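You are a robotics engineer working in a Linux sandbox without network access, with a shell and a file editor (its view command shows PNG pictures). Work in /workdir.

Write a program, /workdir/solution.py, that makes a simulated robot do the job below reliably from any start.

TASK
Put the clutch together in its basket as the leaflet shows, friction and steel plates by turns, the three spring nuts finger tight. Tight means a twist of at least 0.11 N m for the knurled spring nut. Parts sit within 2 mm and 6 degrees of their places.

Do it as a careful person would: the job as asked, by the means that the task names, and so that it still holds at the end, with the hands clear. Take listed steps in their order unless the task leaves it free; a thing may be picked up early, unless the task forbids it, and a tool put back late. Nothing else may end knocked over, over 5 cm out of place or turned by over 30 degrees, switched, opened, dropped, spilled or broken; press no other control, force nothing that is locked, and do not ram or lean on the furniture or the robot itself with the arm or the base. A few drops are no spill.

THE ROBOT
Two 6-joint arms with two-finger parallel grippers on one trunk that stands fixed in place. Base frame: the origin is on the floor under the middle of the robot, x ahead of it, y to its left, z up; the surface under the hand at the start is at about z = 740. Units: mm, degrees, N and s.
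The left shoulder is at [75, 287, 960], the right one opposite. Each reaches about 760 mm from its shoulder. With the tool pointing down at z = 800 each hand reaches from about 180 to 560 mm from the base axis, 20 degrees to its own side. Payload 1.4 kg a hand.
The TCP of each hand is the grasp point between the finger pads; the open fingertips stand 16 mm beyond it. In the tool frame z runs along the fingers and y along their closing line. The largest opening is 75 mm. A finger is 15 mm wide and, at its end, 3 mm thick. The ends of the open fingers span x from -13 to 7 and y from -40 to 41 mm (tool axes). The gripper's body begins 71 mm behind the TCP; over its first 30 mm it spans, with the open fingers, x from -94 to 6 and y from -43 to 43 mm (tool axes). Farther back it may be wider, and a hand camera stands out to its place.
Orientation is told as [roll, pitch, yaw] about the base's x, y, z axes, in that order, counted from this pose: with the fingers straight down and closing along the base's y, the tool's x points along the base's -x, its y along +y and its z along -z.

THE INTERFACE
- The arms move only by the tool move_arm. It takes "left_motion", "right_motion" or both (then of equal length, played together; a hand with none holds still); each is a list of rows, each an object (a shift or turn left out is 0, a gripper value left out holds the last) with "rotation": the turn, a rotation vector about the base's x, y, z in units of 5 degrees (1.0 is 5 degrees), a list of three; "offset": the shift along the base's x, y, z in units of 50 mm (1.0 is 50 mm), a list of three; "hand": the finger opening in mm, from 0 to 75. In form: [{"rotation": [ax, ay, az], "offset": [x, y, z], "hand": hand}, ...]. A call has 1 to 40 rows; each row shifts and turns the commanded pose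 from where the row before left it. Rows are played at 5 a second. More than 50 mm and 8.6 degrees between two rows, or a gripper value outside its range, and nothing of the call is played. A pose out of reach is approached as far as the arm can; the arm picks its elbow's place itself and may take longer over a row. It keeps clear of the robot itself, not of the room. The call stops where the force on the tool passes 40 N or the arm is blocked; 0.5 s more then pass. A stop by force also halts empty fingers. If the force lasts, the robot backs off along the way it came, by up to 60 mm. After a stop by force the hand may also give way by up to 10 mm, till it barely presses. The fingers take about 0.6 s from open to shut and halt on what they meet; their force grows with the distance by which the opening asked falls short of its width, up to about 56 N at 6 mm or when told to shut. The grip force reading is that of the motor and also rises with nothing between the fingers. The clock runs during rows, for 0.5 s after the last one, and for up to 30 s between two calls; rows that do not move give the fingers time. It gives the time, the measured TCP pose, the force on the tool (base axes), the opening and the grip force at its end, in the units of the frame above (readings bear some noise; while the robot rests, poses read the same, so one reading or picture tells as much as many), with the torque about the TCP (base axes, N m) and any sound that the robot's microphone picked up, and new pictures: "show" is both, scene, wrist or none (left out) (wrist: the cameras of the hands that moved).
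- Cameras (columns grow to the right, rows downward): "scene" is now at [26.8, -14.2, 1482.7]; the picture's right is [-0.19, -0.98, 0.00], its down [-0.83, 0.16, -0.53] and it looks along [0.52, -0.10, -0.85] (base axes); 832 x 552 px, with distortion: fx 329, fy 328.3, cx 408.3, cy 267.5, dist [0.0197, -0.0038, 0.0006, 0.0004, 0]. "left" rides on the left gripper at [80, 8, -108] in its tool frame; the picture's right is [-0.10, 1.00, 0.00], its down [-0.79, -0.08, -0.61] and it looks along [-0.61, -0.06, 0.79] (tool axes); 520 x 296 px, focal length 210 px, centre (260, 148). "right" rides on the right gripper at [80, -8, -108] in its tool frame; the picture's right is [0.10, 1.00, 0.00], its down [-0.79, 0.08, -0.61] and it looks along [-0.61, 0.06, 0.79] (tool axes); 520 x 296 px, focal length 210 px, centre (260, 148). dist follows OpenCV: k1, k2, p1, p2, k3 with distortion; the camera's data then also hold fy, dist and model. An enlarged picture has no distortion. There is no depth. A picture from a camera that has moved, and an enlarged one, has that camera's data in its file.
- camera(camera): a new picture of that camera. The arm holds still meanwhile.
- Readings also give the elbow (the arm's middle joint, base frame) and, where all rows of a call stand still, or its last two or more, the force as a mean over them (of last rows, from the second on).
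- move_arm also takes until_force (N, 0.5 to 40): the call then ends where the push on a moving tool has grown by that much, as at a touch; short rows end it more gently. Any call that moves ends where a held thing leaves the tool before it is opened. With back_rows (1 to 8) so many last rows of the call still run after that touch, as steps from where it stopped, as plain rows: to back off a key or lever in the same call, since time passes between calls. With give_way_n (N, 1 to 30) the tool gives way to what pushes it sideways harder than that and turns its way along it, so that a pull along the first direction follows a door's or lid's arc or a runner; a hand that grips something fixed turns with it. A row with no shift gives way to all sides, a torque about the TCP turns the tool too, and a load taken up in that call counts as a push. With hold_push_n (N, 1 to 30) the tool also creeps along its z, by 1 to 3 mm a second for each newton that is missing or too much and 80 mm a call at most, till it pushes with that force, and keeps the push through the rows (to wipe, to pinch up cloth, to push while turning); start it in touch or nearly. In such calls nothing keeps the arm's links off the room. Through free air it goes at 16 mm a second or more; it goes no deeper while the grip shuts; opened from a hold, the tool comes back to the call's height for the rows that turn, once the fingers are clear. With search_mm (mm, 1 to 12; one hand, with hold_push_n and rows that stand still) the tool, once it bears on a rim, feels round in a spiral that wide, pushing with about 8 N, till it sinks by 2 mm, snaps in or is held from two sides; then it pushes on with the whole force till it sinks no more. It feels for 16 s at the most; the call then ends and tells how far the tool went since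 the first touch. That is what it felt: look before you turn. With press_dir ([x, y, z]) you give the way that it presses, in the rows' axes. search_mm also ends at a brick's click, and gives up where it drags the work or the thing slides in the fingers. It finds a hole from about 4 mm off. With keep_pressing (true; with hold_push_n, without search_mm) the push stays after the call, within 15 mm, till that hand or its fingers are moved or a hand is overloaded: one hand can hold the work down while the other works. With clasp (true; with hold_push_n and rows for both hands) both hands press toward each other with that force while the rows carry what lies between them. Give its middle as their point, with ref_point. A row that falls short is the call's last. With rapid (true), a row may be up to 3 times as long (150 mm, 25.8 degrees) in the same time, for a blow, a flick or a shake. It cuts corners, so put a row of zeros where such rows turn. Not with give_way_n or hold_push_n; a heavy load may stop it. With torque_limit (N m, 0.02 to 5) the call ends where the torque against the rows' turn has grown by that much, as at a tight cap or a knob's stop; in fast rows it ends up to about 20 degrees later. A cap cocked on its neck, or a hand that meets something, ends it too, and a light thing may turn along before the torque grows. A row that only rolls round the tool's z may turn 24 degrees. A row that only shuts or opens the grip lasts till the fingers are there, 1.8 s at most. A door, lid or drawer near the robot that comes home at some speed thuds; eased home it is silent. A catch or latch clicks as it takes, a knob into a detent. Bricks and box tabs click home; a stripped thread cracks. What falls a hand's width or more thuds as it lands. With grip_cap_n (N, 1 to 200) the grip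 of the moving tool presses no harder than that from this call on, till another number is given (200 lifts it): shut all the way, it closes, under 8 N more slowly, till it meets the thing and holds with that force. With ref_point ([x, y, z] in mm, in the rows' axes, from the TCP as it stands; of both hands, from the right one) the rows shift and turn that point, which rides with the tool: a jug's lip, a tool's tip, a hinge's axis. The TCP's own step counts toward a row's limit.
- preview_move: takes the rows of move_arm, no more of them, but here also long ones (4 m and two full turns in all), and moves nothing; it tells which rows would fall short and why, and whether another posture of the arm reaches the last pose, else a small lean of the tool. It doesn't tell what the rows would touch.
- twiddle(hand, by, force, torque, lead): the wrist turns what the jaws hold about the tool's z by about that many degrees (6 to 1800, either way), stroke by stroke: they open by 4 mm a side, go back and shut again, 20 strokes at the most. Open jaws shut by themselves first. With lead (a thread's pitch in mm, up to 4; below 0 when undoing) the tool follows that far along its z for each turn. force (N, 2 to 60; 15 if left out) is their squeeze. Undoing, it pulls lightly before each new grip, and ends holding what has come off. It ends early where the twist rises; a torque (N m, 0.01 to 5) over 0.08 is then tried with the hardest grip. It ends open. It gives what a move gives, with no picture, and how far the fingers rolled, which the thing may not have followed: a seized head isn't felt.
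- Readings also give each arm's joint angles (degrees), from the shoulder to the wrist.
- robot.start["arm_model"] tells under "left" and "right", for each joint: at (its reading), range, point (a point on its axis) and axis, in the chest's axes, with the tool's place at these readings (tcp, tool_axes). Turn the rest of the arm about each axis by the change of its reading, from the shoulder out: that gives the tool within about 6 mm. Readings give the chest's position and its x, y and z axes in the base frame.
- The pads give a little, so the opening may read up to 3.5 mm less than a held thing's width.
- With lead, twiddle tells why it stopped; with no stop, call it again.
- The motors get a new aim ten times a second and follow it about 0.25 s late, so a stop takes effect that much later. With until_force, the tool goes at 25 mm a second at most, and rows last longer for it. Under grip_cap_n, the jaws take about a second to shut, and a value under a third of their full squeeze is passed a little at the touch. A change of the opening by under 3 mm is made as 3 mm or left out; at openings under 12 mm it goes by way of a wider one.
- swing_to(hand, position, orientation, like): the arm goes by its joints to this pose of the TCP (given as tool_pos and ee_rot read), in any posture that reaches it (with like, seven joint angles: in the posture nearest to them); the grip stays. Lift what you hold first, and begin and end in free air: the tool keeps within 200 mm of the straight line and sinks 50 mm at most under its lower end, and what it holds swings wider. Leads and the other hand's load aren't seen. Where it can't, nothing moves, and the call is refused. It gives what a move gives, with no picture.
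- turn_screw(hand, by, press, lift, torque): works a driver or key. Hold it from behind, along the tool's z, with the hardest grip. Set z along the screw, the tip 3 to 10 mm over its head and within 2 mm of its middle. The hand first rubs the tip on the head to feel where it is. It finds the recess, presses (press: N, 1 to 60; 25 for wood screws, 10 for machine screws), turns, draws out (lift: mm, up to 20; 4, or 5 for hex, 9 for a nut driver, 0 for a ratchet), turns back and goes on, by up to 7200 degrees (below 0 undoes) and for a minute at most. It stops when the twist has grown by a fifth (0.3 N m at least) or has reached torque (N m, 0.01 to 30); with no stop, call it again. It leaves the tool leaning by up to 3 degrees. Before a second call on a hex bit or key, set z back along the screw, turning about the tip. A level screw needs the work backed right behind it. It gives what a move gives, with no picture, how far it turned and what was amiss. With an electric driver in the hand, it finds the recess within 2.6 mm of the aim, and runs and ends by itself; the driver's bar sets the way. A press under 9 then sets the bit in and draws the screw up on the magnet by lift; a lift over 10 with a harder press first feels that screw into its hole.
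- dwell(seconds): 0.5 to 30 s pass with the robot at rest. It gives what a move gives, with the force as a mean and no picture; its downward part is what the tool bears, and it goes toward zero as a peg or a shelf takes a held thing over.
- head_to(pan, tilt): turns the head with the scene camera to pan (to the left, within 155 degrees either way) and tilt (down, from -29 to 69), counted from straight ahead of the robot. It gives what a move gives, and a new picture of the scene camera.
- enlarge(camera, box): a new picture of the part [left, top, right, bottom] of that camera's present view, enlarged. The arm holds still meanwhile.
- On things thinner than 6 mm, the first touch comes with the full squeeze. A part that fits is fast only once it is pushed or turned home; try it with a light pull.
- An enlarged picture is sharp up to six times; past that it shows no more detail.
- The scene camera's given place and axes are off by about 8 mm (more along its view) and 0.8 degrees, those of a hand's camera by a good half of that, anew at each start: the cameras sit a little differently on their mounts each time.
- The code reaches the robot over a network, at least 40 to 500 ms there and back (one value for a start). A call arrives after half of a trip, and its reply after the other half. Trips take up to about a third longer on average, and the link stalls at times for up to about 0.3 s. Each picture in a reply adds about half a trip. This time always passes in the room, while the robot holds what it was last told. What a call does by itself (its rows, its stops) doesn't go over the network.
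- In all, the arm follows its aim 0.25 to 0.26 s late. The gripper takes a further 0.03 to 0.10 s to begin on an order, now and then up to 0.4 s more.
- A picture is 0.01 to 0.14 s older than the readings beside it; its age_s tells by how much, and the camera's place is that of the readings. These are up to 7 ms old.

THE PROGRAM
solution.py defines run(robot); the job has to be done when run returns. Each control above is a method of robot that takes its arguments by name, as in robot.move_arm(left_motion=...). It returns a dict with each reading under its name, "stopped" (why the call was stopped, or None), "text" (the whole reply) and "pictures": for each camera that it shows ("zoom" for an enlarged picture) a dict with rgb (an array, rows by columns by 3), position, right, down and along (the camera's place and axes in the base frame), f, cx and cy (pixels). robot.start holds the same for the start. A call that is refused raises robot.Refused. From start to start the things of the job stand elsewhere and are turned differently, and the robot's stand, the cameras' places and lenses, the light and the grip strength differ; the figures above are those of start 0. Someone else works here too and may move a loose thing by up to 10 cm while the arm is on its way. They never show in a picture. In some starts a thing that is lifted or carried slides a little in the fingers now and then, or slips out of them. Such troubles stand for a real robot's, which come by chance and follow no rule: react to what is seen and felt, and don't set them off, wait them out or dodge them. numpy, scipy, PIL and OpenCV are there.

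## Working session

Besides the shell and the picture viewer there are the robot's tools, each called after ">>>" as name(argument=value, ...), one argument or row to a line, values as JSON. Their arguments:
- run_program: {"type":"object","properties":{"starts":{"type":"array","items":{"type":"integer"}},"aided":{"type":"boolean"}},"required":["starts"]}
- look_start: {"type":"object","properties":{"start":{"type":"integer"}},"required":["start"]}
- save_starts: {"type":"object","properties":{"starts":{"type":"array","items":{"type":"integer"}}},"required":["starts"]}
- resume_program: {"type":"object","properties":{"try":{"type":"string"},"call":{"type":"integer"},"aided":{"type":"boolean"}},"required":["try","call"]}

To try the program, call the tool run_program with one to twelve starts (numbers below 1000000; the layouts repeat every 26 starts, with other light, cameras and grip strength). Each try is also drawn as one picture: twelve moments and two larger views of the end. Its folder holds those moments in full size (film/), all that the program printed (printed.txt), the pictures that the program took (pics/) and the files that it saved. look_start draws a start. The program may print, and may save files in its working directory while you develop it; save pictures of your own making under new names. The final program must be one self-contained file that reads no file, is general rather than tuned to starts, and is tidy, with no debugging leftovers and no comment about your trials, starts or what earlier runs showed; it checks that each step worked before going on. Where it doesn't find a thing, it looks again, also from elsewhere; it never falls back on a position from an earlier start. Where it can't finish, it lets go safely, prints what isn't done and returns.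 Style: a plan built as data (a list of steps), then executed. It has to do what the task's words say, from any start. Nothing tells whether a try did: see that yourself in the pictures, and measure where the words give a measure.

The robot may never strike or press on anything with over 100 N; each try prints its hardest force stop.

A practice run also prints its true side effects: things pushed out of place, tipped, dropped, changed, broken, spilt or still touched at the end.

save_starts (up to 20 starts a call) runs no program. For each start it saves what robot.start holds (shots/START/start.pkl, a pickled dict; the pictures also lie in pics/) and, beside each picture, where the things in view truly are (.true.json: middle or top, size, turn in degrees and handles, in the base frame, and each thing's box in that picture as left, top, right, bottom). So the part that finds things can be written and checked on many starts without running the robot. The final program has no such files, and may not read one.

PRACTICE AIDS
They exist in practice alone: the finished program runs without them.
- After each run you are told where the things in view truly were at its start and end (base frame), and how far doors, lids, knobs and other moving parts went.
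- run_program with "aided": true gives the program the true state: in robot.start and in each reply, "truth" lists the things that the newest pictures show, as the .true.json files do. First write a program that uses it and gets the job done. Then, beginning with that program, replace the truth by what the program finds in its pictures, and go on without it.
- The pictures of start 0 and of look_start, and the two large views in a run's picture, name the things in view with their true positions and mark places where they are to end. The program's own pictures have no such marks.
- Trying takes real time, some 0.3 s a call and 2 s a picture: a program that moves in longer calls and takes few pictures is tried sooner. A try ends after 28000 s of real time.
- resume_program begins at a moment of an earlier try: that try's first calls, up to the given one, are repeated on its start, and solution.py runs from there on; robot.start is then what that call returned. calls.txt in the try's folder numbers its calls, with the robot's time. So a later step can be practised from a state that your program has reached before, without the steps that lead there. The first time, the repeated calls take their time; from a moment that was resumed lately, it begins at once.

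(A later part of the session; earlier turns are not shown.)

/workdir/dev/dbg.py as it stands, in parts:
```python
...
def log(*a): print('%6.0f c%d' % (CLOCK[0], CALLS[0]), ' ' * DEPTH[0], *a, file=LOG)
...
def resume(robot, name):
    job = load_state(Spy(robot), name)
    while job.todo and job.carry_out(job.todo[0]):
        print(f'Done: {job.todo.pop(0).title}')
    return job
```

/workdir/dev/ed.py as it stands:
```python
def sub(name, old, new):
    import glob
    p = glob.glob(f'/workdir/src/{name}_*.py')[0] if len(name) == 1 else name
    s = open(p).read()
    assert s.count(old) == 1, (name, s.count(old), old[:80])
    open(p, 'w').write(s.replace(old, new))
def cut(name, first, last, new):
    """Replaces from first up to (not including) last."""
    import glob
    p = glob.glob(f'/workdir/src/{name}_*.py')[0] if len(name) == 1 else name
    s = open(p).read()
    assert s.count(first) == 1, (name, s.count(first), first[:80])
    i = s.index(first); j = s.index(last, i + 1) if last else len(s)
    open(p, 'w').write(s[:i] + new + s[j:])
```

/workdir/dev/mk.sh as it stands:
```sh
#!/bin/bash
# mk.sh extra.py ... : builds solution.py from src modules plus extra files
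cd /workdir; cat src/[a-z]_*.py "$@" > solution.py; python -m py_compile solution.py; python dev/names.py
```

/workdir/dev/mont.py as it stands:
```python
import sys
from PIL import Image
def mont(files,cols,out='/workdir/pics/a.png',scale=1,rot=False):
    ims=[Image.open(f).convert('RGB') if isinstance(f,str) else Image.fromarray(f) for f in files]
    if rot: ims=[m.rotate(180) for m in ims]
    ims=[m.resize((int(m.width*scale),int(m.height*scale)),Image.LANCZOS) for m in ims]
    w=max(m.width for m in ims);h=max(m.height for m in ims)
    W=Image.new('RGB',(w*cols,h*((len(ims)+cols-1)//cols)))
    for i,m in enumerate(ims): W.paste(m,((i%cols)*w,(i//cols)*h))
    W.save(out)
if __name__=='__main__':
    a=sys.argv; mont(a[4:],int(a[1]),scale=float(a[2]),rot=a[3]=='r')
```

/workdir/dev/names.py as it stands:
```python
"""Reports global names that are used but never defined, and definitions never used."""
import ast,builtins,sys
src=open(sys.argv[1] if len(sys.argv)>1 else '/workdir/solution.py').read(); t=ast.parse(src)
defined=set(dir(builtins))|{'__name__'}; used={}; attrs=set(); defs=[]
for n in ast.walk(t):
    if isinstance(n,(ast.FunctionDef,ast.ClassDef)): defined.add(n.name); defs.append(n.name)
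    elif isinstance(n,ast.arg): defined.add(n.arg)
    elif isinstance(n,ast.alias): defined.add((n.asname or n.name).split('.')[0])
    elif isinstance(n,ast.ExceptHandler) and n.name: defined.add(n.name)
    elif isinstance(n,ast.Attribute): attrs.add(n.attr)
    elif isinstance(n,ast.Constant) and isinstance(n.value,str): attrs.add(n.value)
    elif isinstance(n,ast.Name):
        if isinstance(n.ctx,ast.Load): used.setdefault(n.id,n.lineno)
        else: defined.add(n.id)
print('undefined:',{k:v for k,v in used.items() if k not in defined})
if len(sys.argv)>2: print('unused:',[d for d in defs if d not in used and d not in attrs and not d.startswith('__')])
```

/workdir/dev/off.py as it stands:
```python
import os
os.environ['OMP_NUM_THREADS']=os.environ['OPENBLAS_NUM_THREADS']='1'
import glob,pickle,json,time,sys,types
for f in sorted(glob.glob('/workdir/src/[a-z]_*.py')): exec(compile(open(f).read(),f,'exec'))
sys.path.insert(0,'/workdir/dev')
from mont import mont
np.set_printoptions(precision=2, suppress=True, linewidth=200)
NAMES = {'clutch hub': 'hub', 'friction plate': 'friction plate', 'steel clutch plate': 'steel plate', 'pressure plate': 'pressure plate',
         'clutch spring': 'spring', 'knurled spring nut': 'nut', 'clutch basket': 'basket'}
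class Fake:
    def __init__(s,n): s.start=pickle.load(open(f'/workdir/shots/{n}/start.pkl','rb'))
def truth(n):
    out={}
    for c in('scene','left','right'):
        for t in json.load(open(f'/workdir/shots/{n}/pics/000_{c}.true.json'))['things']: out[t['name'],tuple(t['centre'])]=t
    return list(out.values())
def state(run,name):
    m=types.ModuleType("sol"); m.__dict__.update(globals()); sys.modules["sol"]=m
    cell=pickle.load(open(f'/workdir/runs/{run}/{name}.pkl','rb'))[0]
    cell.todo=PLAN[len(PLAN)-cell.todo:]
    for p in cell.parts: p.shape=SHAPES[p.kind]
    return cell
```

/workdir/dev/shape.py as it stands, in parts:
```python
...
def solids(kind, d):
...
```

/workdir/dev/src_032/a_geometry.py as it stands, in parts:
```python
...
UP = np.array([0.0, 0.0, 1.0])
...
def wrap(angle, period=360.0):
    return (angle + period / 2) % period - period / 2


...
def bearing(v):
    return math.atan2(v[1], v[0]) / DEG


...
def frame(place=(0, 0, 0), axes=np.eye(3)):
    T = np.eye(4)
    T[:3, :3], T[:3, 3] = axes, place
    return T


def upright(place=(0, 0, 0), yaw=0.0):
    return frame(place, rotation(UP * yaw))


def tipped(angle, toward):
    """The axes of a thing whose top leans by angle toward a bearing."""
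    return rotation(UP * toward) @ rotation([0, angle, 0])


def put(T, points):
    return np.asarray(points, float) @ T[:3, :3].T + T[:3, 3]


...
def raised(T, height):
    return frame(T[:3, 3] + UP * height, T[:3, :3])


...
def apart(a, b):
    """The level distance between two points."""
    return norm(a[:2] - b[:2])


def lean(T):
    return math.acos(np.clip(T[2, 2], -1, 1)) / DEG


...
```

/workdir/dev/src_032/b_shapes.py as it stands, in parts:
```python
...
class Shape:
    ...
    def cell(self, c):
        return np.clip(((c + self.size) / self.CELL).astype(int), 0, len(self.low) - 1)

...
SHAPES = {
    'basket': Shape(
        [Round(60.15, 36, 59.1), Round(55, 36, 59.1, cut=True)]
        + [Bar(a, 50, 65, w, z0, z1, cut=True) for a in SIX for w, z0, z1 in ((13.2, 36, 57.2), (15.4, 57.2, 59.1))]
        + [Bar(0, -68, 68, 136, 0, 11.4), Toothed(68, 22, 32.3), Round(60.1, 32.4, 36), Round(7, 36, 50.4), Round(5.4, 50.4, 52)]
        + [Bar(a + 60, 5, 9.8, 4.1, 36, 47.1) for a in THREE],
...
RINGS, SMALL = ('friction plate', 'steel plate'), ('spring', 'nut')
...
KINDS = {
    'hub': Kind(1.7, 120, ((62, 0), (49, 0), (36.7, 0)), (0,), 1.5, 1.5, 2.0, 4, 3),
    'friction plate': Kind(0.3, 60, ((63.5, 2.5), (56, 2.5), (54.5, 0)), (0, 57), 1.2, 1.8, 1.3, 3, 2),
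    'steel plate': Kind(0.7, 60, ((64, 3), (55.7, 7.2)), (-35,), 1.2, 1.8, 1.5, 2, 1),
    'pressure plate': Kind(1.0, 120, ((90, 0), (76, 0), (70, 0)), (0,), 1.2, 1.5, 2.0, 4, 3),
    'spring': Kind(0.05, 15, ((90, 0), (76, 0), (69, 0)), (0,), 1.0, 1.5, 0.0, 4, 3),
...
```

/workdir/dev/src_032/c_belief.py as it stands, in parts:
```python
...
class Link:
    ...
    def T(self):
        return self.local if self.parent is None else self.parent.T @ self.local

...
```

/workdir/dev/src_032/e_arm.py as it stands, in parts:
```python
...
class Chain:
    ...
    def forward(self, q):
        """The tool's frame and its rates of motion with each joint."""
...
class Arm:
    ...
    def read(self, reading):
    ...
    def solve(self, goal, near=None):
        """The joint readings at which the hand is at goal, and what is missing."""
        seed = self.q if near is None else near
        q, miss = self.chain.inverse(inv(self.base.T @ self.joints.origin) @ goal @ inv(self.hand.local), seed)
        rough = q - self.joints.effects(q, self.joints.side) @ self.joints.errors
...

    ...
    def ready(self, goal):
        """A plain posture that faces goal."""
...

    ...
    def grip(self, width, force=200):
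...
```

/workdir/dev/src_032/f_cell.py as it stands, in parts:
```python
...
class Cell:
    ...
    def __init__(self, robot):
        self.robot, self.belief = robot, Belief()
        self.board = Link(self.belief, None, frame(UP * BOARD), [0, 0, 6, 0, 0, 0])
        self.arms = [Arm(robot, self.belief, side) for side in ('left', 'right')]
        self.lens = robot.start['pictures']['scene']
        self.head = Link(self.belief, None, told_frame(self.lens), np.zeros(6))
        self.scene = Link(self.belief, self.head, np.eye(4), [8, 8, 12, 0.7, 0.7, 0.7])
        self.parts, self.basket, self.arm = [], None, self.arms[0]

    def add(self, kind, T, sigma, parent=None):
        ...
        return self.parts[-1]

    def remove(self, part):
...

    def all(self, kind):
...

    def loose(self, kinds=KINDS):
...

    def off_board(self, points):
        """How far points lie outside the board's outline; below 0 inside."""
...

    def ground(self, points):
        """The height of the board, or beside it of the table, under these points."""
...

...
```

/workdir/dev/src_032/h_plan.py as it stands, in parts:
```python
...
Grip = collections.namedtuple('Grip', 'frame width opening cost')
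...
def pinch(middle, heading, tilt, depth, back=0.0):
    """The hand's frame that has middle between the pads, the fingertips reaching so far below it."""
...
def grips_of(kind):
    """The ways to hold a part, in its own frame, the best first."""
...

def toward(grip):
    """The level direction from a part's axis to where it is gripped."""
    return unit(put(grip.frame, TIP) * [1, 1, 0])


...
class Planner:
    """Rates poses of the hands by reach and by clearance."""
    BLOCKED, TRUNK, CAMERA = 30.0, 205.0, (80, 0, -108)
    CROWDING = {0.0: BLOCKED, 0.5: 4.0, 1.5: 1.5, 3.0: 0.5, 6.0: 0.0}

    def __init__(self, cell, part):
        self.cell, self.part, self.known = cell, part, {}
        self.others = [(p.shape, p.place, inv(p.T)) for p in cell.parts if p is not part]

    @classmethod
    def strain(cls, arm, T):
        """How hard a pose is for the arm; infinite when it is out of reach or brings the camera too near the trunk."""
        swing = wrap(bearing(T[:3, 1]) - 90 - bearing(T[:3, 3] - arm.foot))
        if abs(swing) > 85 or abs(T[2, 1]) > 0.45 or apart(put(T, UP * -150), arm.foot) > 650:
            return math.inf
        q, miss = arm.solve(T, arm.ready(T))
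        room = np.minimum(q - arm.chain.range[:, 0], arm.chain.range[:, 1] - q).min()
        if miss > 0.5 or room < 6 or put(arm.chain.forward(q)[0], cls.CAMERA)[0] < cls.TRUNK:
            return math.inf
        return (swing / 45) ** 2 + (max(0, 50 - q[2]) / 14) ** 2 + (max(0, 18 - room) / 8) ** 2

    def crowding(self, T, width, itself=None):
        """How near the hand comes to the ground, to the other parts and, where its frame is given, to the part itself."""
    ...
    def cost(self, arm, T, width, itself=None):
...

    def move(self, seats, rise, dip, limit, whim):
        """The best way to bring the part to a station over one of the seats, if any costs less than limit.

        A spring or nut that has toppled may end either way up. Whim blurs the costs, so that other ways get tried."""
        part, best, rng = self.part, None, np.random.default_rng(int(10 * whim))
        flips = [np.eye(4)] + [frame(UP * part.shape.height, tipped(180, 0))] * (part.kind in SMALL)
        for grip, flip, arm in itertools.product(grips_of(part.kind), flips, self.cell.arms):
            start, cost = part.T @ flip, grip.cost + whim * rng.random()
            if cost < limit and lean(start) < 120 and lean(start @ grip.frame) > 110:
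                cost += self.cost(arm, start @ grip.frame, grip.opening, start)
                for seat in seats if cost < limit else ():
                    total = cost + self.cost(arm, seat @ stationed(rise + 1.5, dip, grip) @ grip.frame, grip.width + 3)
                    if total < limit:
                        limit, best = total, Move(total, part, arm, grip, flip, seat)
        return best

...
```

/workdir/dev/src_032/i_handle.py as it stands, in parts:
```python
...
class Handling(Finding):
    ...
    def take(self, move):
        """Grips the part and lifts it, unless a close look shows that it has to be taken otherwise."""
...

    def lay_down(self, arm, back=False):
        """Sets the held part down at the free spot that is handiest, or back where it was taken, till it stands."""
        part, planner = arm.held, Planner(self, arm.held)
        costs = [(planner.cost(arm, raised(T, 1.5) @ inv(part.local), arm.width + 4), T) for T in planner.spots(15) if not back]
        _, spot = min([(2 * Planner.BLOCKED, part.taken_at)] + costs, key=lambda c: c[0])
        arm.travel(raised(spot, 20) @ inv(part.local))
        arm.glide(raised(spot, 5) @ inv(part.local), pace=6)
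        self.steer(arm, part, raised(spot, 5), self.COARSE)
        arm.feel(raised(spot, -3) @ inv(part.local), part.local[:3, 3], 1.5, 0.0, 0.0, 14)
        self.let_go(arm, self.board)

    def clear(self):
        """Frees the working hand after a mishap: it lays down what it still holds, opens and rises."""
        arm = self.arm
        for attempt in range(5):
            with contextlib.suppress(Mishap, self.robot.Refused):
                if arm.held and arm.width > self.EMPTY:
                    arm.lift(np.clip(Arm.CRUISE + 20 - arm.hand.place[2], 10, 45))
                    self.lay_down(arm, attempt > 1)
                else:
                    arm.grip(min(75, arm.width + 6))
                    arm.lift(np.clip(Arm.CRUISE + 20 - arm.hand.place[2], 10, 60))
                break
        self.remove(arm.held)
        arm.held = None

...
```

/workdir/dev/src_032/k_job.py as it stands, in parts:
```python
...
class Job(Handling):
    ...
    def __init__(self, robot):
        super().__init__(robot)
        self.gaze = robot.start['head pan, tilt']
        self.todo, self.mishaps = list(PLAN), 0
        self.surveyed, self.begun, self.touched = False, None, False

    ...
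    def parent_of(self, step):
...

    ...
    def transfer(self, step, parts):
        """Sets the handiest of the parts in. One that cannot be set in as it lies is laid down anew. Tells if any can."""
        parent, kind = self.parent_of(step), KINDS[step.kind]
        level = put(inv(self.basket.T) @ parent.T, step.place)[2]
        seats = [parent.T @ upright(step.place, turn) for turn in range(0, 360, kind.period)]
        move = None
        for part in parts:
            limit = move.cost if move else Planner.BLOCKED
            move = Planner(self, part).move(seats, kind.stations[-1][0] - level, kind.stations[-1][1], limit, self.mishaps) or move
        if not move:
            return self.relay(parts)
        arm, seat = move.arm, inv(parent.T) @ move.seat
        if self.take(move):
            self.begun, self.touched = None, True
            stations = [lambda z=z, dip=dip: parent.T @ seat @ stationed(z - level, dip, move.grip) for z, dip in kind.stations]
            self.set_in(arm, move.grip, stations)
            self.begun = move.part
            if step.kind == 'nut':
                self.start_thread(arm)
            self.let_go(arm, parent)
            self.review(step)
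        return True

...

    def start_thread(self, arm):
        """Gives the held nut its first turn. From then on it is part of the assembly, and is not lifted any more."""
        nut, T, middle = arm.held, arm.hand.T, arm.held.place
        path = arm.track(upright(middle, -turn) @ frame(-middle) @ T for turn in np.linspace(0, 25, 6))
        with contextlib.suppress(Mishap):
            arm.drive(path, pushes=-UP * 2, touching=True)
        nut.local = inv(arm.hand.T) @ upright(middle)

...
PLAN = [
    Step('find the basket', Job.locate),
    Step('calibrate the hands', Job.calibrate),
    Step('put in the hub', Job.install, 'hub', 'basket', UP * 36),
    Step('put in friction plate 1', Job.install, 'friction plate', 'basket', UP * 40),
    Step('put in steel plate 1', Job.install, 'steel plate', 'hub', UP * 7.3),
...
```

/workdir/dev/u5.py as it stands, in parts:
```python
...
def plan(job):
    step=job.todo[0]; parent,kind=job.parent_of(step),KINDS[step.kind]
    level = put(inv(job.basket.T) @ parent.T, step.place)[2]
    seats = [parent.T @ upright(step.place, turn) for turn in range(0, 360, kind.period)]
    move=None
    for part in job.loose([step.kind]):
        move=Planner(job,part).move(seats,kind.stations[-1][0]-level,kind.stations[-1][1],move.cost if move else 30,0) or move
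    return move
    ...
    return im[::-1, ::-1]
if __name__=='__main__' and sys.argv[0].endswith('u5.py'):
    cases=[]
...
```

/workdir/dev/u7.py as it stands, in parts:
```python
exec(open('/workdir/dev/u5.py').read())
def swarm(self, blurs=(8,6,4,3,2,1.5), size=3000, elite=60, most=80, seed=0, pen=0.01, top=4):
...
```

```bash
cd /workdir; ls runs/032_start9/c*.pkl | tail -2; cat > /tmp/a.py <<'E'
exec(open('/workdir/dev/off.py').read())
job=state('032_start9',sorted(glob.glob('/workdir/runs/032_start9/c*.pkl'))[-1][-9:-4])
part=job.loose(['nut'])[0]; print(part.T, job.basket.place, job.off_board(part.place))
pl=Planner(job,part); step=job.todo[0]; parent=job.parent_of(step)
seats=[parent.T@upright(step.place,t) for t in range(0,360,15)]
spots=pl.spots(30); arm=job.arms[1]
print(arm.chain.range)
for flip in (np.eye(4),frame(UP*13,tipped(180,0))):
    start=part.T@flip
    for t in (-70,-60,-50,-45,-36,41,50,58,62,66,70,75):
        best=[]
        for h in range(0,360,15):
            G=pinch(UP*9,h,t,6,0); T=start@G
            if lean(T)>110 and abs(T[2,1])<0.3:
                q,miss=arm.solve(T,arm.ready(T))
                best.append((pl.strain(arm,T),pl.crowding(T,30,start),h,round(180-lean(T)),q.round(),round(miss,1),G))
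        if best:
            b=min(best,key=lambda b:(min(b[0],99)+min(b[1],99),b[5])); G=b[-1]
            print(t,'pick %.1f %.1f'%b[:2],b[2:6],'seat %.1f'%min(pl.cost(arm,raised(s,7.8)@G,21) for s in seats),'spot %.1f'%min(pl.cost(arm,raised(s,1.5)@G,21) for s in spots))
E
python /tmp/a.py
```

```text
runs/032_start9/c0702.pkl
runs/032_start9/c0850.pkl
[[  -0.     -0.04   -1.    381.63]
 [   0.     -1.      0.04 -287.93]
 [  -1.     -0.      0.    751.37]
 [   0.      0.      0.      1.  ]] [624.98 -98.08 751.36] 9.74312726036544
[[-146.  171.]
 [ -86.  116.]
 [  21.  173.]
 [ -86.   86.]
 [   4.  176.]
 [-116.  116.]]
-70 pick 0.0 inf (165, 25, array([ -6.,  20., 142.,  -6.,  75.,  -0.]), np.float64(0.0)) seat inf spot inf
-60 pick 0.0 3.8 (180, 30, array([  4.,  15., 152., -21.,  94.,   4.]), np.float64(0.0)) seat inf spot inf
-50 pick 0.8 3.3 (180, 40, array([  5.,  16., 162., -41.,  96.,   5.]), np.float64(0.0)) seat inf spot inf
-45 pick 2.1 2.8 (180, 45, array([  6.,  19., 167., -54.,  97.,   5.]), np.float64(0.0)) seat inf spot 3.0
-36 pick inf inf (165, 55, array([ -5.,  36., 173., -87.,  80.,   9.]), np.float64(0.0)) seat inf spot 2.0
41 pick inf inf (0, 49, array([  54.,   51.,  170.,  -64.,  138., -118.]), np.float64(85.2)) seat 0.0 spot 0.0
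50 pick inf 3.3 (0, 40, array([  50.,   39.,  169.,  -47.,  131., -118.]), np.float64(89.6)) seat 0.0 spot 0.0
58 pick inf 3.5 (0, 32, array([  47.,   30.,  166.,  -33.,  126., -118.]), np.float64(95.1)) seat 0.0 spot 2.9
62 pick inf 4.1 (0, 28, array([  46.,   27.,  164.,  -26.,  123., -118.]), np.float64(98.3)) seat 0.0 spot inf
66 pick inf inf (0, 24, array([  44.,   25.,  162.,  -20.,  120., -118.]), np.float64(101.8)) seat 0.0 spot inf
70 pick inf inf (0, 20, array([  43.,   23.,  160.,  -14.,  118., -118.]), np.float64(105.6)) seat 0.0 spot inf
75 pick inf inf (0, 15, array([  41.,   23.,  156.,   -7.,  115., -118.]), np.float64(110.5)) seat 0.0 spot inf
-70 pick inf inf (345, 25, array([  29.,   42.,  112.,   51.,  104., -118.]), np.float64(122.6)) seat inf spot inf
-60 pick inf 3.8 (0, 30, array([  26.,   37.,  115.,   47.,   92., -118.]), np.float64(163.1)) seat inf spot inf
-50 pick inf 3.3 (0, 40, array([  23.,   43.,  104.,   58.,   89., -118.]), np.float64(174.6)) seat inf spot inf
-45 pick inf 2.8 (0, 45, array([  22.,   47.,   99.,   63.,   87., -118.]), np.float64(180.3)) seat inf spot 3.0
-36 pick inf inf (345, 55, array([  19.,   62.,   81.,   82.,   90., -118.]), np.float64(149.4)) seat inf spot 2.0
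41 pick inf inf (180, 49, array([ 1., 73., 64., 82., 88.,  1.]), np.float64(27.4)) seat 0.0 spot 0.0
50 pick inf inf (180, 40, array([ 1., 72., 62., 82., 88.,  1.]), np.float64(1.4)) seat 0.0 spot 0.0
58 pick 0.1 inf (180, 32, array([ 1., 64., 74., 71., 88.,  1.]), np.float64(0.0)) seat 0.0 spot 2.9
62 pick 0.0 inf (195, 31, array([ -3.,  60.,  80.,  66.,  78., -10.]), np.float64(0.0)) seat 0.0 spot inf
66 pick 0.0 inf (195, 28, array([-4., 56., 86., 60., 77., -9.]), np.float64(0.0)) seat 0.0 spot inf
70 pick 0.0 inf (195, 25, array([-4., 52., 91., 54., 77., -8.]), np.float64(0.0)) seat 0.0 spot inf
75 pick 0.0 inf (195, 21, array([-4., 48., 98., 46., 77., -7.]), np.float64(0.0)) seat 0.0 spot inf
```

```bash
cd /workdir; cat > dev/v1.py <<'E'
exec(open('/workdir/dev/off.py').read())
def cover(run,name,kind,n,seed=0):
    job=state(run,name); rng=np.random.default_rng(seed)
    for p in job.loose(): job.remove(p)
    step=[s for s in job.todo if s.kind==kind][0]; parent=job.parent_of(step); K=KINDS[kind]
    level=put(inv(job.basket.T)@parent.T,step.place)[2]
    seats=[parent.T@upright(step.place,t) for t in range(0,360,15)]; sh=SHAPES[kind]
    for i in range(n):
        while 1:
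            loc=np.array([rng.uniform(-275,-90),rng.uniform(-300,0),0]); p=put(job.basket.T,loc)
            if abs(job.off_board(p))>12 and min(apart(p,q.place) for q in job.all('peg'))>17: break
        toward=rng.uniform(-90,90); R=tipped(90,toward); p[2]=job.ground(p)+sh.solids[0].r
        part=job.add(kind,frame(p-R@(UP*sh.height/2),R),np.ones(6)); t=time.process_time()
        m=Planner(job,part).move(seats,K.stations[-1][0]-level,0,30,0); how='direct'
        if not m:
            pl=Planner(job,part); m=pl.move(pl.spots(30),0.,0.,30,0); how='relay'
        if not m and hasattr(pl,'beds'):
            m=pl.move(pl.beds(),0.,0.,30,0); how='bed'
        print(kind,np.round(p[:2]),'off %.0f'%job.off_board(p),'rel %.0f'%wrap(toward-bearing(p-job.arms[1].foot),180),how if m else 'NONE',m and ('%.1f %s t %.0f pick %.0f'%(m.cost,m.arm.side,180-lean(m.grip.frame),180-lean(part.T@m.flip@m.grip.frame))),'%.0fs'%(time.process_time()-t),flush=True)
        job.remove(part)
if __name__=='__main__': cover(sys.argv[1],sys.argv[2],sys.argv[3],int(sys.argv[4]))
E
PYTHONPATH=dev python -c "
from ed import *
sub('h','TILTS + (-20, -36) * (kind in SMALL)','TILTS + (63, 68, -20, -36, -45) * (kind in SMALL)')"
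ls runs/032_start30/c*.pkl | tail -6; python dev/v1.py 032_start9 c0850 nut 22 > /tmp/o1 & python dev/v1.py 032_start30 $(ls runs/032_start30/c*.pkl | tail -3 | head -1 | sed 's/.*\/\(c....\).pkl/\1/') nut 22 > /tmp/o2; wait; paste /tmp/o1 /tmp/o2
```

```text
runs/032_start30/c0389.pkl
runs/032_start30/c0420.pkl
runs/032_start30/c0449.pkl
runs/032_start30/c0575.pkl
runs/032_start30/c0724.pkl
runs/032_start30/c0852.pkl
nut [ 469. -318.] off -78 rel -80 direct 7.4 right t 50 pick 40 0s	nut [ 417. -313.] off -78 rel -81 direct 7.4 right t 50 pick 40 0s
nut [ 353. -156.] off 37 rel 48 direct 5.9 right t 54 pick 36 0s	nut [ 300. -151.] off 37 rel 43 direct 5.7 right t 54 pick 36 0s
nut [ 463. -180.] off -72 rel -9 relay 13.0 right t 36 pick 54 1s	nut [ 410. -175.] off -72 rel -12 relay 13.0 right t 36 pick 54 1s
nut [ 523. -154.] off -133 rel 73 direct 13.5 right t 58 pick 35 0s	nut [ 470. -148.] off -133 rel 70 direct 13.3 right t 58 pick 35 0s
nut [ 511. -389.] off -90 rel 52 direct 13.8 right t 63 pick 31 0s	nut [ 458. -383.] off -90 rel 53 direct 7.7 right t 63 pick 27 0s
nut [ 452. -309.] off -60 rel -13 direct 8.4 right t 68 pick 22 0s	nut [ 399. -304.] off -60 rel -13 direct 6.5 right t 63 pick 27 0s
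nut [ 357. -363.] off 35 rel 43 direct 6.3 right t 58 pick 32 0s	nut [ 305. -358.] off 35 rel 44 direct 6.4 right t 58 pick 32 0s
nut [ 471. -215.] off -80 rel -33 direct 10.2 right t 68 pick 22 0s	nut [ 418. -209.] off -80 rel -35 direct 7.0 right t 63 pick 27 0s
nut [ 535. -105.] off -144 rel 11 relay 14.4 right t 36 pick 54 1s	nut [481. -99.] off -144 rel 8 relay 14.5 right t 36 pick 54 1s
nut [ 471. -193.] off -80 rel -35 direct 15.4 right t 63 pick 31 0s	nut [ 418. -187.] off -80 rel -37 direct 7.6 right t 63 pick 27 0s
nut [ 376. -183.] off 15 rel -16 relay 16.2 right t 36 pick 54 1s	nut [ 322. -178.] off 15 rel -20 NONE None 1s
nut [ 409. -254.] off -17 rel 63 direct 6.1 right t 50 pick 40 0s	nut [ 356. -249.] off -17 rel 60 direct 6.0 right t 50 pick 40 0s
nut [ 457. -303.] off -66 rel 17 direct 8.7 right t 68 pick 22 0s	nut [ 404. -297.] off -66 rel 17 direct 6.5 right t 63 pick 27 0s
nut [ 414. -282.] off -22 rel 67 direct 7.5 right t 54 pick 36 0s	nut [ 361. -277.] off -22 rel 66 direct 7.4 right t 54 pick 36 0s
nut [ 366. -150.] off 24 rel 26 direct 12.7 right t 63 pick 31 1s	nut [ 313. -145.] off 24 rel 20 direct 12.6 right t 63 pick 31 1s
nut [ 362. -299.] off 29 rel -63 direct 9.1 right t 63 pick 27 0s	nut [ 310. -294.] off 29 rel -64 direct 9.1 right t 63 pick 27 0s
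nut [ 434. -161.] off -43 rel -69 direct 7.1 right t 54 pick 36 0s	nut [ 381. -155.] off -43 rel -73 direct 7.3 right t 50 pick 40 0s
nut [ 361. -279.] off 30 rel -58 direct 8.8 right t 63 pick 27 0s	nut [ 308. -274.] off 30 rel -60 direct 8.9 right t 63 pick 27 0s
nut [ 368. -226.] off 23 rel -50 direct 13.5 right t 63 pick 31 0s	nut [ 315. -221.] off 23 rel -53 direct 13.7 right t 63 pick 31 0s
nut [ 476. -339.] off -84 rel 85 direct 8.8 right t 54 pick 36 0s	nut [ 423. -334.] off -84 rel 85 direct 8.8 right t 54 pick 36 0s
nut [ 420. -368.] off -28 rel 34 direct 7.0 right t 63 pick 27 0s	nut [ 367. -363.] off -28 rel 35 direct 6.0 right t 54 pick 36 0s
nut [ 523. -267.] off -132 rel 78 relay 17.5 right t 36 pick 54 1s	nut [ 470. -261.] off -132 rel 76 relay 17.1 right t 36 pick 54 1s
```

```bash
cd /workdir; sed -e 's/loc=np.array(\[rng.uniform(-275,-90),rng.uniform(-300,0),0\])/loc=np.array([-235-rng.uniform(8,22),rng.uniform(-300,-30),0])/' -e 's/>12 and/>7 and/' -e 's/toward=rng.uniform(-90,90)/toward=rng.uniform(-15,15)/' dev/v1.py > dev/v2.py; last(){ ls runs/$1/c*.pkl | tail -3 | head -1 | sed 's/.*\/\(c....\).pkl/\1/'; }; (python dev/v2.py 032_start9 c0850 nut 8; python dev/v2.py 032_start29 $(last 032_start29) nut 8) > /tmp/o1 & (python dev/v2.py 032_start30 $(last 032_start30) nut 8; python dev/v2.py 032_start28 $(last 032_start28) nut 8) > /tmp/o2; wait; paste /tmp/o1 /tmp/o2
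```

```text
nut [ 375. -327.] off 17 rel -9 relay 19.7 right t 45 pick 45 1s	nut [ 322. -322.] off 17 rel -9 NONE None 1s
nut [ 382. -180.] off 8 rel -8 relay 16.2 right t 36 pick 54 1s	nut [ 329. -175.] off 8 rel -12 NONE None 1s
nut [ 374. -203.] off 16 rel -16 relay 18.7 right t 45 pick 45 1s	nut [ 321. -198.] off 16 rel -20 NONE None 1s
nut [ 369. -180.] off 21 rel -36 direct 15.2 right t 68 pick 22 0s	nut [ 316. -175.] off 21 rel -41 direct 15.4 right t 68 pick 22 1s
nut [ 372. -391.] off 20 rel 23 direct 11.8 right t 68 pick 22 0s	nut [ 320. -386.] off 20 rel 25 direct 11.9 right t 68 pick 22 0s
nut [ 380. -167.] off 10 rel -21 relay 15.5 right t 36 pick 54 1s	nut [ 327. -162.] off 10 rel -26 NONE None 1s
nut [ 379. -286.] off 12 rel -17 relay 19.3 right t 45 pick 45 1s	nut [ 326. -281.] off 12 rel -18 NONE None 1s
nut [ 381. -219.] off 10 rel -10 NONE None 1s	nut [ 328. -214.] off 10 rel -13 NONE None 1s
nut [ 250. -328.] off 17 rel -5 NONE None 1s	nut [ 303. -227.] off 17 rel -31 NONE None 1s
nut [ 259. -181.] off 8 rel -18 NONE None 1s	nut [313. -80.] off 8 rel -29 NONE None 1s
nut [ 251. -204.] off 16 rel -25 NONE None 1s	nut [ 304. -103.] off 16 rel -38 NONE None 1s
nut [ 246. -181.] off 21 rel -48 direct 15.6 right t 68 pick 22 1s	nut [300. -79.] off 21 rel -58 direct 16.1 right t 68 pick 22 1s
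nut [ 248. -392.] off 20 rel 33 direct 12.0 right t 68 pick 22 0s	nut [ 300. -290.] off 20 rel 5 direct 11.6 right t 68 pick 22 0s
nut [ 256. -168.] off 10 rel -33 NONE None 1s	nut [310. -67.] off 10 rel -42 NONE None 1s
nut [ 255. -287.] off 12 rel -18 NONE None 1s	nut [ 308. -185.] off 12 rel -39 NONE None 1s
nut [ 257. -220.] off 10 rel -18 NONE None 1s	nut [ 311. -119.] off 10 rel -31 NONE None 1s
```

```bash
cd /workdir; cat > /tmp/e.py <<'E'
from ed import *
sub('h', '''def toward(grip):''', '''def lying_grips(part):
    """The ways to hold a spring or nut that lies on its side from above, in its own frame."""
    width, middle = 2 * part.shape.solids[0].r, put(part.T, UP * part.shape.height / 2)
    return [Grip(inv(part.T) @ pinch(middle, bearing(way * part.T[:3, 2]), tilt, 6, back), width, width + slack, (12 - slack) / 3 + back / 2)
            for way, tilt, slack, back in itertools.product((1, -1), (28, 20, 10, 3, -8), (12, 6), (0, 4.5))]


def toward(grip):''')
sub('h', "    BLOCKED, TRUNK, CAMERA = 30.0, 205.0, (80, 0, -108)\n", "    BLOCKED, CAMERA = 30.0, (80, 0, -108)\n")
sub('h', '''        if miss > 0.5 or room < 6 or put(arm.chain.forward(q)[0], cls.CAMERA)[0] < cls.TRUNK:''',
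'''        ahead, _, height = put(arm.chain.forward(q)[0], cls.CAMERA)
        if miss > 0.5 or room < 6 or ahead < np.interp(height, (848, 865), (205, 165)):''')
sub('h', "def move(self, seats, rise, dip, limit, whim):", "def move(self, grips, seats, rise=0.0, dip=0.0, limit=BLOCKED):")
sub('h', "A spring or nut that has toppled may end either way up. Whim blurs the costs, so that other ways get tried.\"\"\"\n        part, best, rng = self.part, None, np.random.default_rng(int(10 * whim))",
         "A spring or nut that has toppled may end either way up. Each mishap blurs the costs, so that other ways get tried.\"\"\"\n        part, best, rng = self.part, None, np.random.default_rng(self.cell.mishaps)")
sub('h', "itertools.product(grips_of(part.kind), flips", "itertools.product(grips, flips")
sub('h', "grip.cost + whim * rng.random()", "grip.cost + self.cell.mishaps * rng.random()")
s = open('/workdir/src/h_plan.py').read() + '''
    def beds(self):
        """Frames in which a part that lies on its side lies at a free place and aslant, so that it can be stood up."""
        T, shape, beds = self.part.T, self.part.shape, []
        for spot, turn in itertools.product(self.spots(360), (-65, 65, -115, 115)):
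            place = spot[:3, 3] + UP * shape.solids[0].r
            outward = min((place - arm.foot for arm in self.cell.arms), key=norm)
            beds.append(upright(place, bearing(outward) + turn - bearing(T[:3, 2])) @ frame(-put(T, UP * shape.height / 2)) @ T)
        return beds
'''
open('/workdir/src/h_plan.py', 'w').write(s)
sub('k', "Planner(self, part).move(seats, kind.stations[-1][0] - level, kind.stations[-1][1], limit, self.mishaps) or move",
         "Planner(self, part).move(grips_of(step.kind), seats, kind.stations[-1][0] - level, kind.stations[-1][1], limit) or move")
cut('k', "        for part in parts:\n            planner = Planner(self, part)", "    def start_thread", '''        for part in parts:
            planner = Planner(self, part)
            ways = [(grips_of(part.kind), planner.spots(15))]
            ways += [(lying_grips(part), planner.beds())] if part.kind in SMALL and lean(part.T) > 65 else []
            for grips, spots in ways:
                move = planner.move(grips, spots)
                if move:
                    if self.take(move):
                        self.begun, self.touched, self.surveyed = None, True, False
                        self.lay_down(move.arm, spots)
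                    return True
        return False

''')
cut('i', "    def lay_down(self, arm, back=False):", "        _, spot = min(", '''    def lay_down(self, arm, spots):
        """Sets the held part down at the handiest of the spots, or else back where it was taken, till it stands."""
        part, planner = arm.held, Planner(self, arm.held)
        costs = [(planner.cost(arm, raised(T, 1.5) @ inv(part.local), arm.width + 4), T) for T in spots]
''')
sub('i', "self.lay_down(arm, attempt > 1)", "self.lay_down(arm, Planner(self, arm.held).spots(15) if attempt < 2 else [])")
sub('f', "self.parts, self.basket, self.arm = [], None, self.arms[0]", "self.parts, self.basket, self.arm, self.mishaps = [], None, self.arms[0], 0")
sub('k', "self.todo, self.mishaps = list(PLAN), 0\n        self.surveyed, self.begun, self.touched = False, None, False", "self.todo, self.surveyed, self.begun, self.touched = list(PLAN), False, None, False")
for f in ('dev/v1.py', 'dev/v2.py'):
    sub(f, "move(seats,K.stations[-1][0]-level,0,30,0)", "move(grips_of(kind),seats,K.stations[-1][0]-level)")
    sub(f, "pl.move(pl.spots(30),0.,0.,30,0)", "pl.move(grips_of(kind),pl.spots(15))")
    sub(f, "pl.move(pl.beds(),0.,0.,30,0)", "pl.move(lying_grips(part),pl.beds())")
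sub('dev/u5.py', "move(seats,kind.stations[-1][0]-level,kind.stations[-1][1],move.cost if move else 30,0)", "move(grips_of(step.kind),seats,kind.stations[-1][0]-level,kind.stations[-1][1],move.cost if move else 30)")
E
PYTHONPATH=dev python /tmp/e.py; last(){ ls runs/$1/c*.pkl | tail -3 | head -1 | sed 's/.*\/\(c....\).pkl/\1/'; }; (python dev/v2.py 032_start9 c0850 nut 8; python dev/v2.py 032_start29 $(last 032_start29) nut 8) > /tmp/o1 & (python dev/v2.py 032_start30 $(last 032_start30) nut 8; python dev/v2.py 032_start28 $(last 032_start28) nut 8) > /tmp/o2; wait; paste /tmp/o1 /tmp/o2
```

```text
nut [ 375. -327.] off 17 rel -9 relay 19.7 right t 45 pick 45 1s	nut [ 322. -322.] off 17 rel -9 bed 2.1 right t 93 pick 3 1s
nut [ 382. -180.] off 8 rel -8 relay 16.2 right t 36 pick 54 1s	nut [ 329. -175.] off 8 rel -12 bed 5.7 right t 100 pick 10 1s
nut [ 374. -203.] off 16 rel -16 relay 18.7 right t 45 pick 45 1s	nut [ 321. -198.] off 16 rel -20 bed 2.2 right t 82 pick 8 1s
nut [ 369. -180.] off 21 rel -36 direct 15.2 right t 68 pick 22 0s	nut [ 316. -175.] off 21 rel -41 direct 15.4 right t 68 pick 22 1s
nut [ 372. -391.] off 20 rel 23 direct 11.8 right t 68 pick 22 0s	nut [ 320. -386.] off 20 rel 25 direct 11.9 right t 68 pick 22 0s
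nut [ 380. -167.] off 10 rel -21 relay 15.4 right t 36 pick 54 1s	nut [ 327. -162.] off 10 rel -26 bed 2.4 right t 100 pick 10 1s
nut [ 379. -286.] off 12 rel -17 relay 19.3 right t 45 pick 45 1s	nut [ 326. -281.] off 12 rel -18 bed 4.5 right t 93 pick 3 1s
nut [ 381. -219.] off 10 rel -10 bed 2.7 right t 118 pick 28 1s	nut [ 328. -214.] off 10 rel -13 bed 4.5 right t 93 pick 3 1s
nut [ 250. -328.] off 17 rel -5 bed 2.1 right t 93 pick 3 1s	nut [ 303. -227.] off 17 rel -31 bed 2.5 right t 93 pick 3 1s
nut [ 259. -181.] off 8 rel -18 bed 11.0 right t 93 pick 3 1s	nut [313. -80.] off 8 rel -29 bed 6.5 right t 100 pick 10 1s
nut [ 251. -204.] off 16 rel -25 bed 2.4 right t 82 pick 8 1s	nut [ 304. -103.] off 16 rel -38 bed 0.9 right t 93 pick 3 1s
nut [ 246. -181.] off 21 rel -48 direct 15.6 right t 68 pick 22 1s	nut [300. -79.] off 21 rel -58 direct 16.1 right t 68 pick 22 1s
nut [ 248. -392.] off 20 rel 33 direct 12.0 right t 68 pick 22 0s	nut [ 300. -290.] off 20 rel 5 direct 11.6 right t 68 pick 22 0s
nut [ 256. -168.] off 10 rel -33 bed 4.9 right t 93 pick 3 1s	nut [310. -67.] off 10 rel -42 bed 2.2 right t 100 pick 10 1s
nut [ 255. -287.] off 12 rel -18 bed 4.5 right t 93 pick 3 1s	nut [ 308. -185.] off 12 rel -39 bed 1.7 right t 110 pick 20 1s
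nut [ 257. -220.] off 10 rel -18 bed 4.5 right t 93 pick 3 1s	nut [ 311. -119.] off 10 rel -31 bed 2.9 right t 100 pick 10 1s
```

```bash
cd /workdir; PYTHONPATH=dev python -c "
from ed import *
sub('h','TILTS + (63, 68, -20, -36, -45) * (kind in SMALL)','TILTS + (-20,) * (kind in SMALL)')"; cat > dev/y6.py <<'E'

def run(robot):
    try: resume(robot, '/workdir/runs/032_start9/c0850.pkl')
    except BaseException: log(traceback.format_exc()); raise
E
dev/mk.sh dev/dbg.py dev/y6.py; sed -n '849,852p' runs/032_start9/calls.txt | cut -c1-150
```

```text
undefined: {}
849 1508.2 s enlarge
850 1510.5 s move_arm
851 1512.2 s move_arm
852 1513.4 s move_arm
```

>>> resume_program(
  try="032_start9",
  call=850,
)

```text
start 9: the program ran to its end; ended at 1870 s after 171 calls; force stops 0; side effects: none; picture: runs/033_start9/film.png
truly, at the start (base frame, mm): clutch hub middle [688.0, 51.0, 775.0], turned 83.0 degrees; friction plate middle [630.0, 205.0, 760.0], turned -90.0 degrees; steel clutch plate middle [630.0, -255.0, 759.0], turned -90.0 degrees; friction plate middle [465.0, 205.0, 760.0], turned -90.0 degrees; steel clutch plate middle [630.0, -405.0, 759.0], turned -90.0 degrees; friction plate middle [465.0, 55.0, 760.0], turned -90.0 degrees; pressure plate middle [422.0, -431.0, 759.0], turned 3.0 degrees; clutch spring middle [500.0, -190.0, 759.0], turned -90.0 degrees; clutch spring middle [552.0, -236.0, 759.0], turned 155.0 degrees; clutch spring middle [543.0, -302.0, 759.0], turned -167.0 degrees; knurled spring nut middle [481.0, -152.0, 755.0], turned -77.0 degrees; knurled spring nut middle [422.0, -274.0, 755.0], turned -134.0 degrees; knurled spring nut middle [364.0, -287.0, 749.0], turned 86.0 degrees; clutch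 parts board middle [545.0, -100.0, 749.0], turned -90.0 degrees; clutch basket middle [615.0, -100.0, 778.0], turned -90.0 degrees
truly, at the end (base frame, mm): clutch hub middle [615.0, -101.0, 811.0], turned 29.0 degrees; friction plate middle [615.0, -101.0, 796.0], turned -151.0 degrees; friction plate middle [615.0, -100.0, 801.0], turned -151.0 degrees; steel clutch plate middle [615.0, -100.0, 793.0], turned -30.0 degrees; friction plate middle [615.0, -100.0, 791.0], turned -31.0 degrees; pressure plate middle [615.0, -101.0, 813.0], turned 30.0 degrees; clutch spring middle [637.0, -101.0, 817.0], turned -77.0 degrees; clutch spring middle [603.0, -81.0, 817.0], turned 171.0 degrees; clutch spring middle [603.0, -120.0, 817.0], turned -121.0 degrees; knurled spring nut middle [637.0, -101.0, 834.0], turned -112.0 degrees; knurled spring nut middle [604.0, -81.0, 834.0], turned -128.0 degrees; knurled spring nut middle [603.0, -120.0, 834.0], turned 60.0 degrees
Done: screw on nut 3
Done: withdraw and check
```

```bash
cd /workdir; grep -n "Move\|!!\|aligned\|grip\|lay_down\|let_go\|STOCK\|worked\|LIES\|SOUND" runs/033_start9/log.txt | head -40 | cut -c1-170; grep -A8 -B12 "not seen where it was" runs/032_start10/log.txt | head -40 | cut -c1-170
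```

```text
3:     0 c850   take Move(2.1 nut(381.6 -287.9 751.4 | 177.4 lean 90.0) right tilt 98 open 30 gc 0.0)
7:  1519 c857    aligned fingers [-1.  -0.3 -0.4  0.2 -0.5  0.1]
10:  1526 c864    aligned fingers [-0.5  0.2 -0.9  0.4 -0.1 -0.3]
11:  1527 c865    grip (0,) 16.7 56.7
14:  1529 c867   lay_down right [(433.2 -273.8 760.7 | -61.9 lean 90.0) (433.9 -285.5 760.7 | 68.1 lean 90.0) (438.7 -273.4 760.7 | -111.9 lean 90.0) (439.4 -285.2 760.7 
16:  1540 c871    let_go right fingers(0.0 0.0 751.3 | 0.0 lean 0.0)
17:  1543 c873     grip (22.0,) 21.6 0.0
23:  1551 c878   STOCK nut(433.7 -285.2 760.3 | 68.1 lean 90.1) 0.49
24:  1551 c878  take Move(6.5 nut(433.7 -285.2 760.3 | 68.1 lean 90.1) right tilt 50 open 30 gc 3.8)
28:  1564 c886   aligned fingers [ 0.6  0.1  0.7 -0.4  0.5 -0.8]
32:  1578 c902   aligned fingers [ 1.2  1.  -0.4  2.4 -2.3  1. ]
33:  1580 c903   grip (0,) 16.4 56.7
36:  1581 c905  set_in right grip [. .]
43:  1594 c916   aligned nut [ 0.3  0.5  0.   0.6 -0.1  0.4]
47:  1601 c919   worked True [-0.5 -0.1 -0.4  0.2 -0.2 -0.4] in hand [ 2.6 -0.1  0.6 -1.6  5.9 -0.1]
49:  1604 c920  let_go right hub(624.6 -98.5 787.4 | 0.3 lean 0.2)
50:  1606 c922   grip (21.7,) 21.3 0.0
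56:  1609 c926  LIES [-0.3  0.1  6.2 -0.3 -0.1 -0. ] 0.66
62:  1621 c933   aligned fingers [ 0.7  0.4  1.2 -0.1 -0.5 -0.2]
65:  1626 c939   aligned fingers [-0.4 -0.5 -1.  -0.5  0.4  0.2]
85:  1841 c1001    grip (0, 50.0) 16.7 49.8
88:  1846 c1005    grip (25.0,) 24.6 0.1
93:  1851 c1009    grip (0, 50.0) 16.7 42.8
97:  1858 c1014    grip (25.0,) 24.8 0.0
   838 c479   fit 227 z 1.1 0.2s basket 0.52 n210 [-1.5  0.   1.5 -0.  -0.1  0. ] hub 0.43 n68 [-1.5 -0.   1.4  0.1 -0.5  0.2]
   838 c480   best of 3 spring 0.57 (628.4 -98.8 804.5 | 56.4 lean 0.3) 2.2s
   838 c480   fit 228 z 3.8 0.9s spring 0.57 n214 [ 0.5 -7.4  0.7  0.7 -4.4  1. ]
   838 c480  inspect -> spring(628.4 -98.8 804.5 | 0.9 lean 0.3)
   838 c480  LIES [-0.6 -0.2  0.7 -0.1  0.2 -0. ] 0.57
   838 c480  ===== put on spring 2
   838 c480  take Move(1.3 spring(532.2 -323.1 745.3 | 0.0 lean 0.0) right tilt 35 open 27 gc 0.2)
   849 c483   fit 229 z 2.5 1.2s spring 0.58 n369 [-0.5  0.8 -2.2 -1.7 26.  -8.8]
   849 c483   fit 230 z 1.3 1.3s spring 0.59 n371 [-0.5  0.9 -2.5 -1.8 27.  -9.1]
   854 c485   fit 231 z 1.9 2.1s spring 0.01 n360 [-0.1  1.8  0.3  0.4 -7.3  2.4]
   854 c485   fit 232 z 4.3 2.3s spring 0.06 n254 [  5.8  13.3   3.7   0.4 -30.3  10.2]
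   854 c485   aligned fingers [-3.  -0.1 -1.9  0.2  0.5 -0.1]
   854 c485   !! take Mishap the spring is not seen where it was
   854 c485  clear
   860 c486   grip (33.1,) 33.1 0.1
   863 c487  take_stock put on spring 2
   863 c487   survey right . [spring]
   863 c489    best of 13 spring 0.95 (520.3 -273.7 744.4 | 0.0 lean 0.1) 1.1s
   863 c489    best of 1 spring 0.95 (520.3 -273.7 744.4 | 0.0 lean 0.1) 0.0s
   863 c489    fit 233 z 1.1 0.0s spring 0.90 n69 [ 2.7 -1.1 -0.8 -0.1 -0.  -0.1]
   863 c490    best of 13 spring 0.79 (553.3 -237.0 745.3 | -177.7 lean 12.8) 1.0s
```

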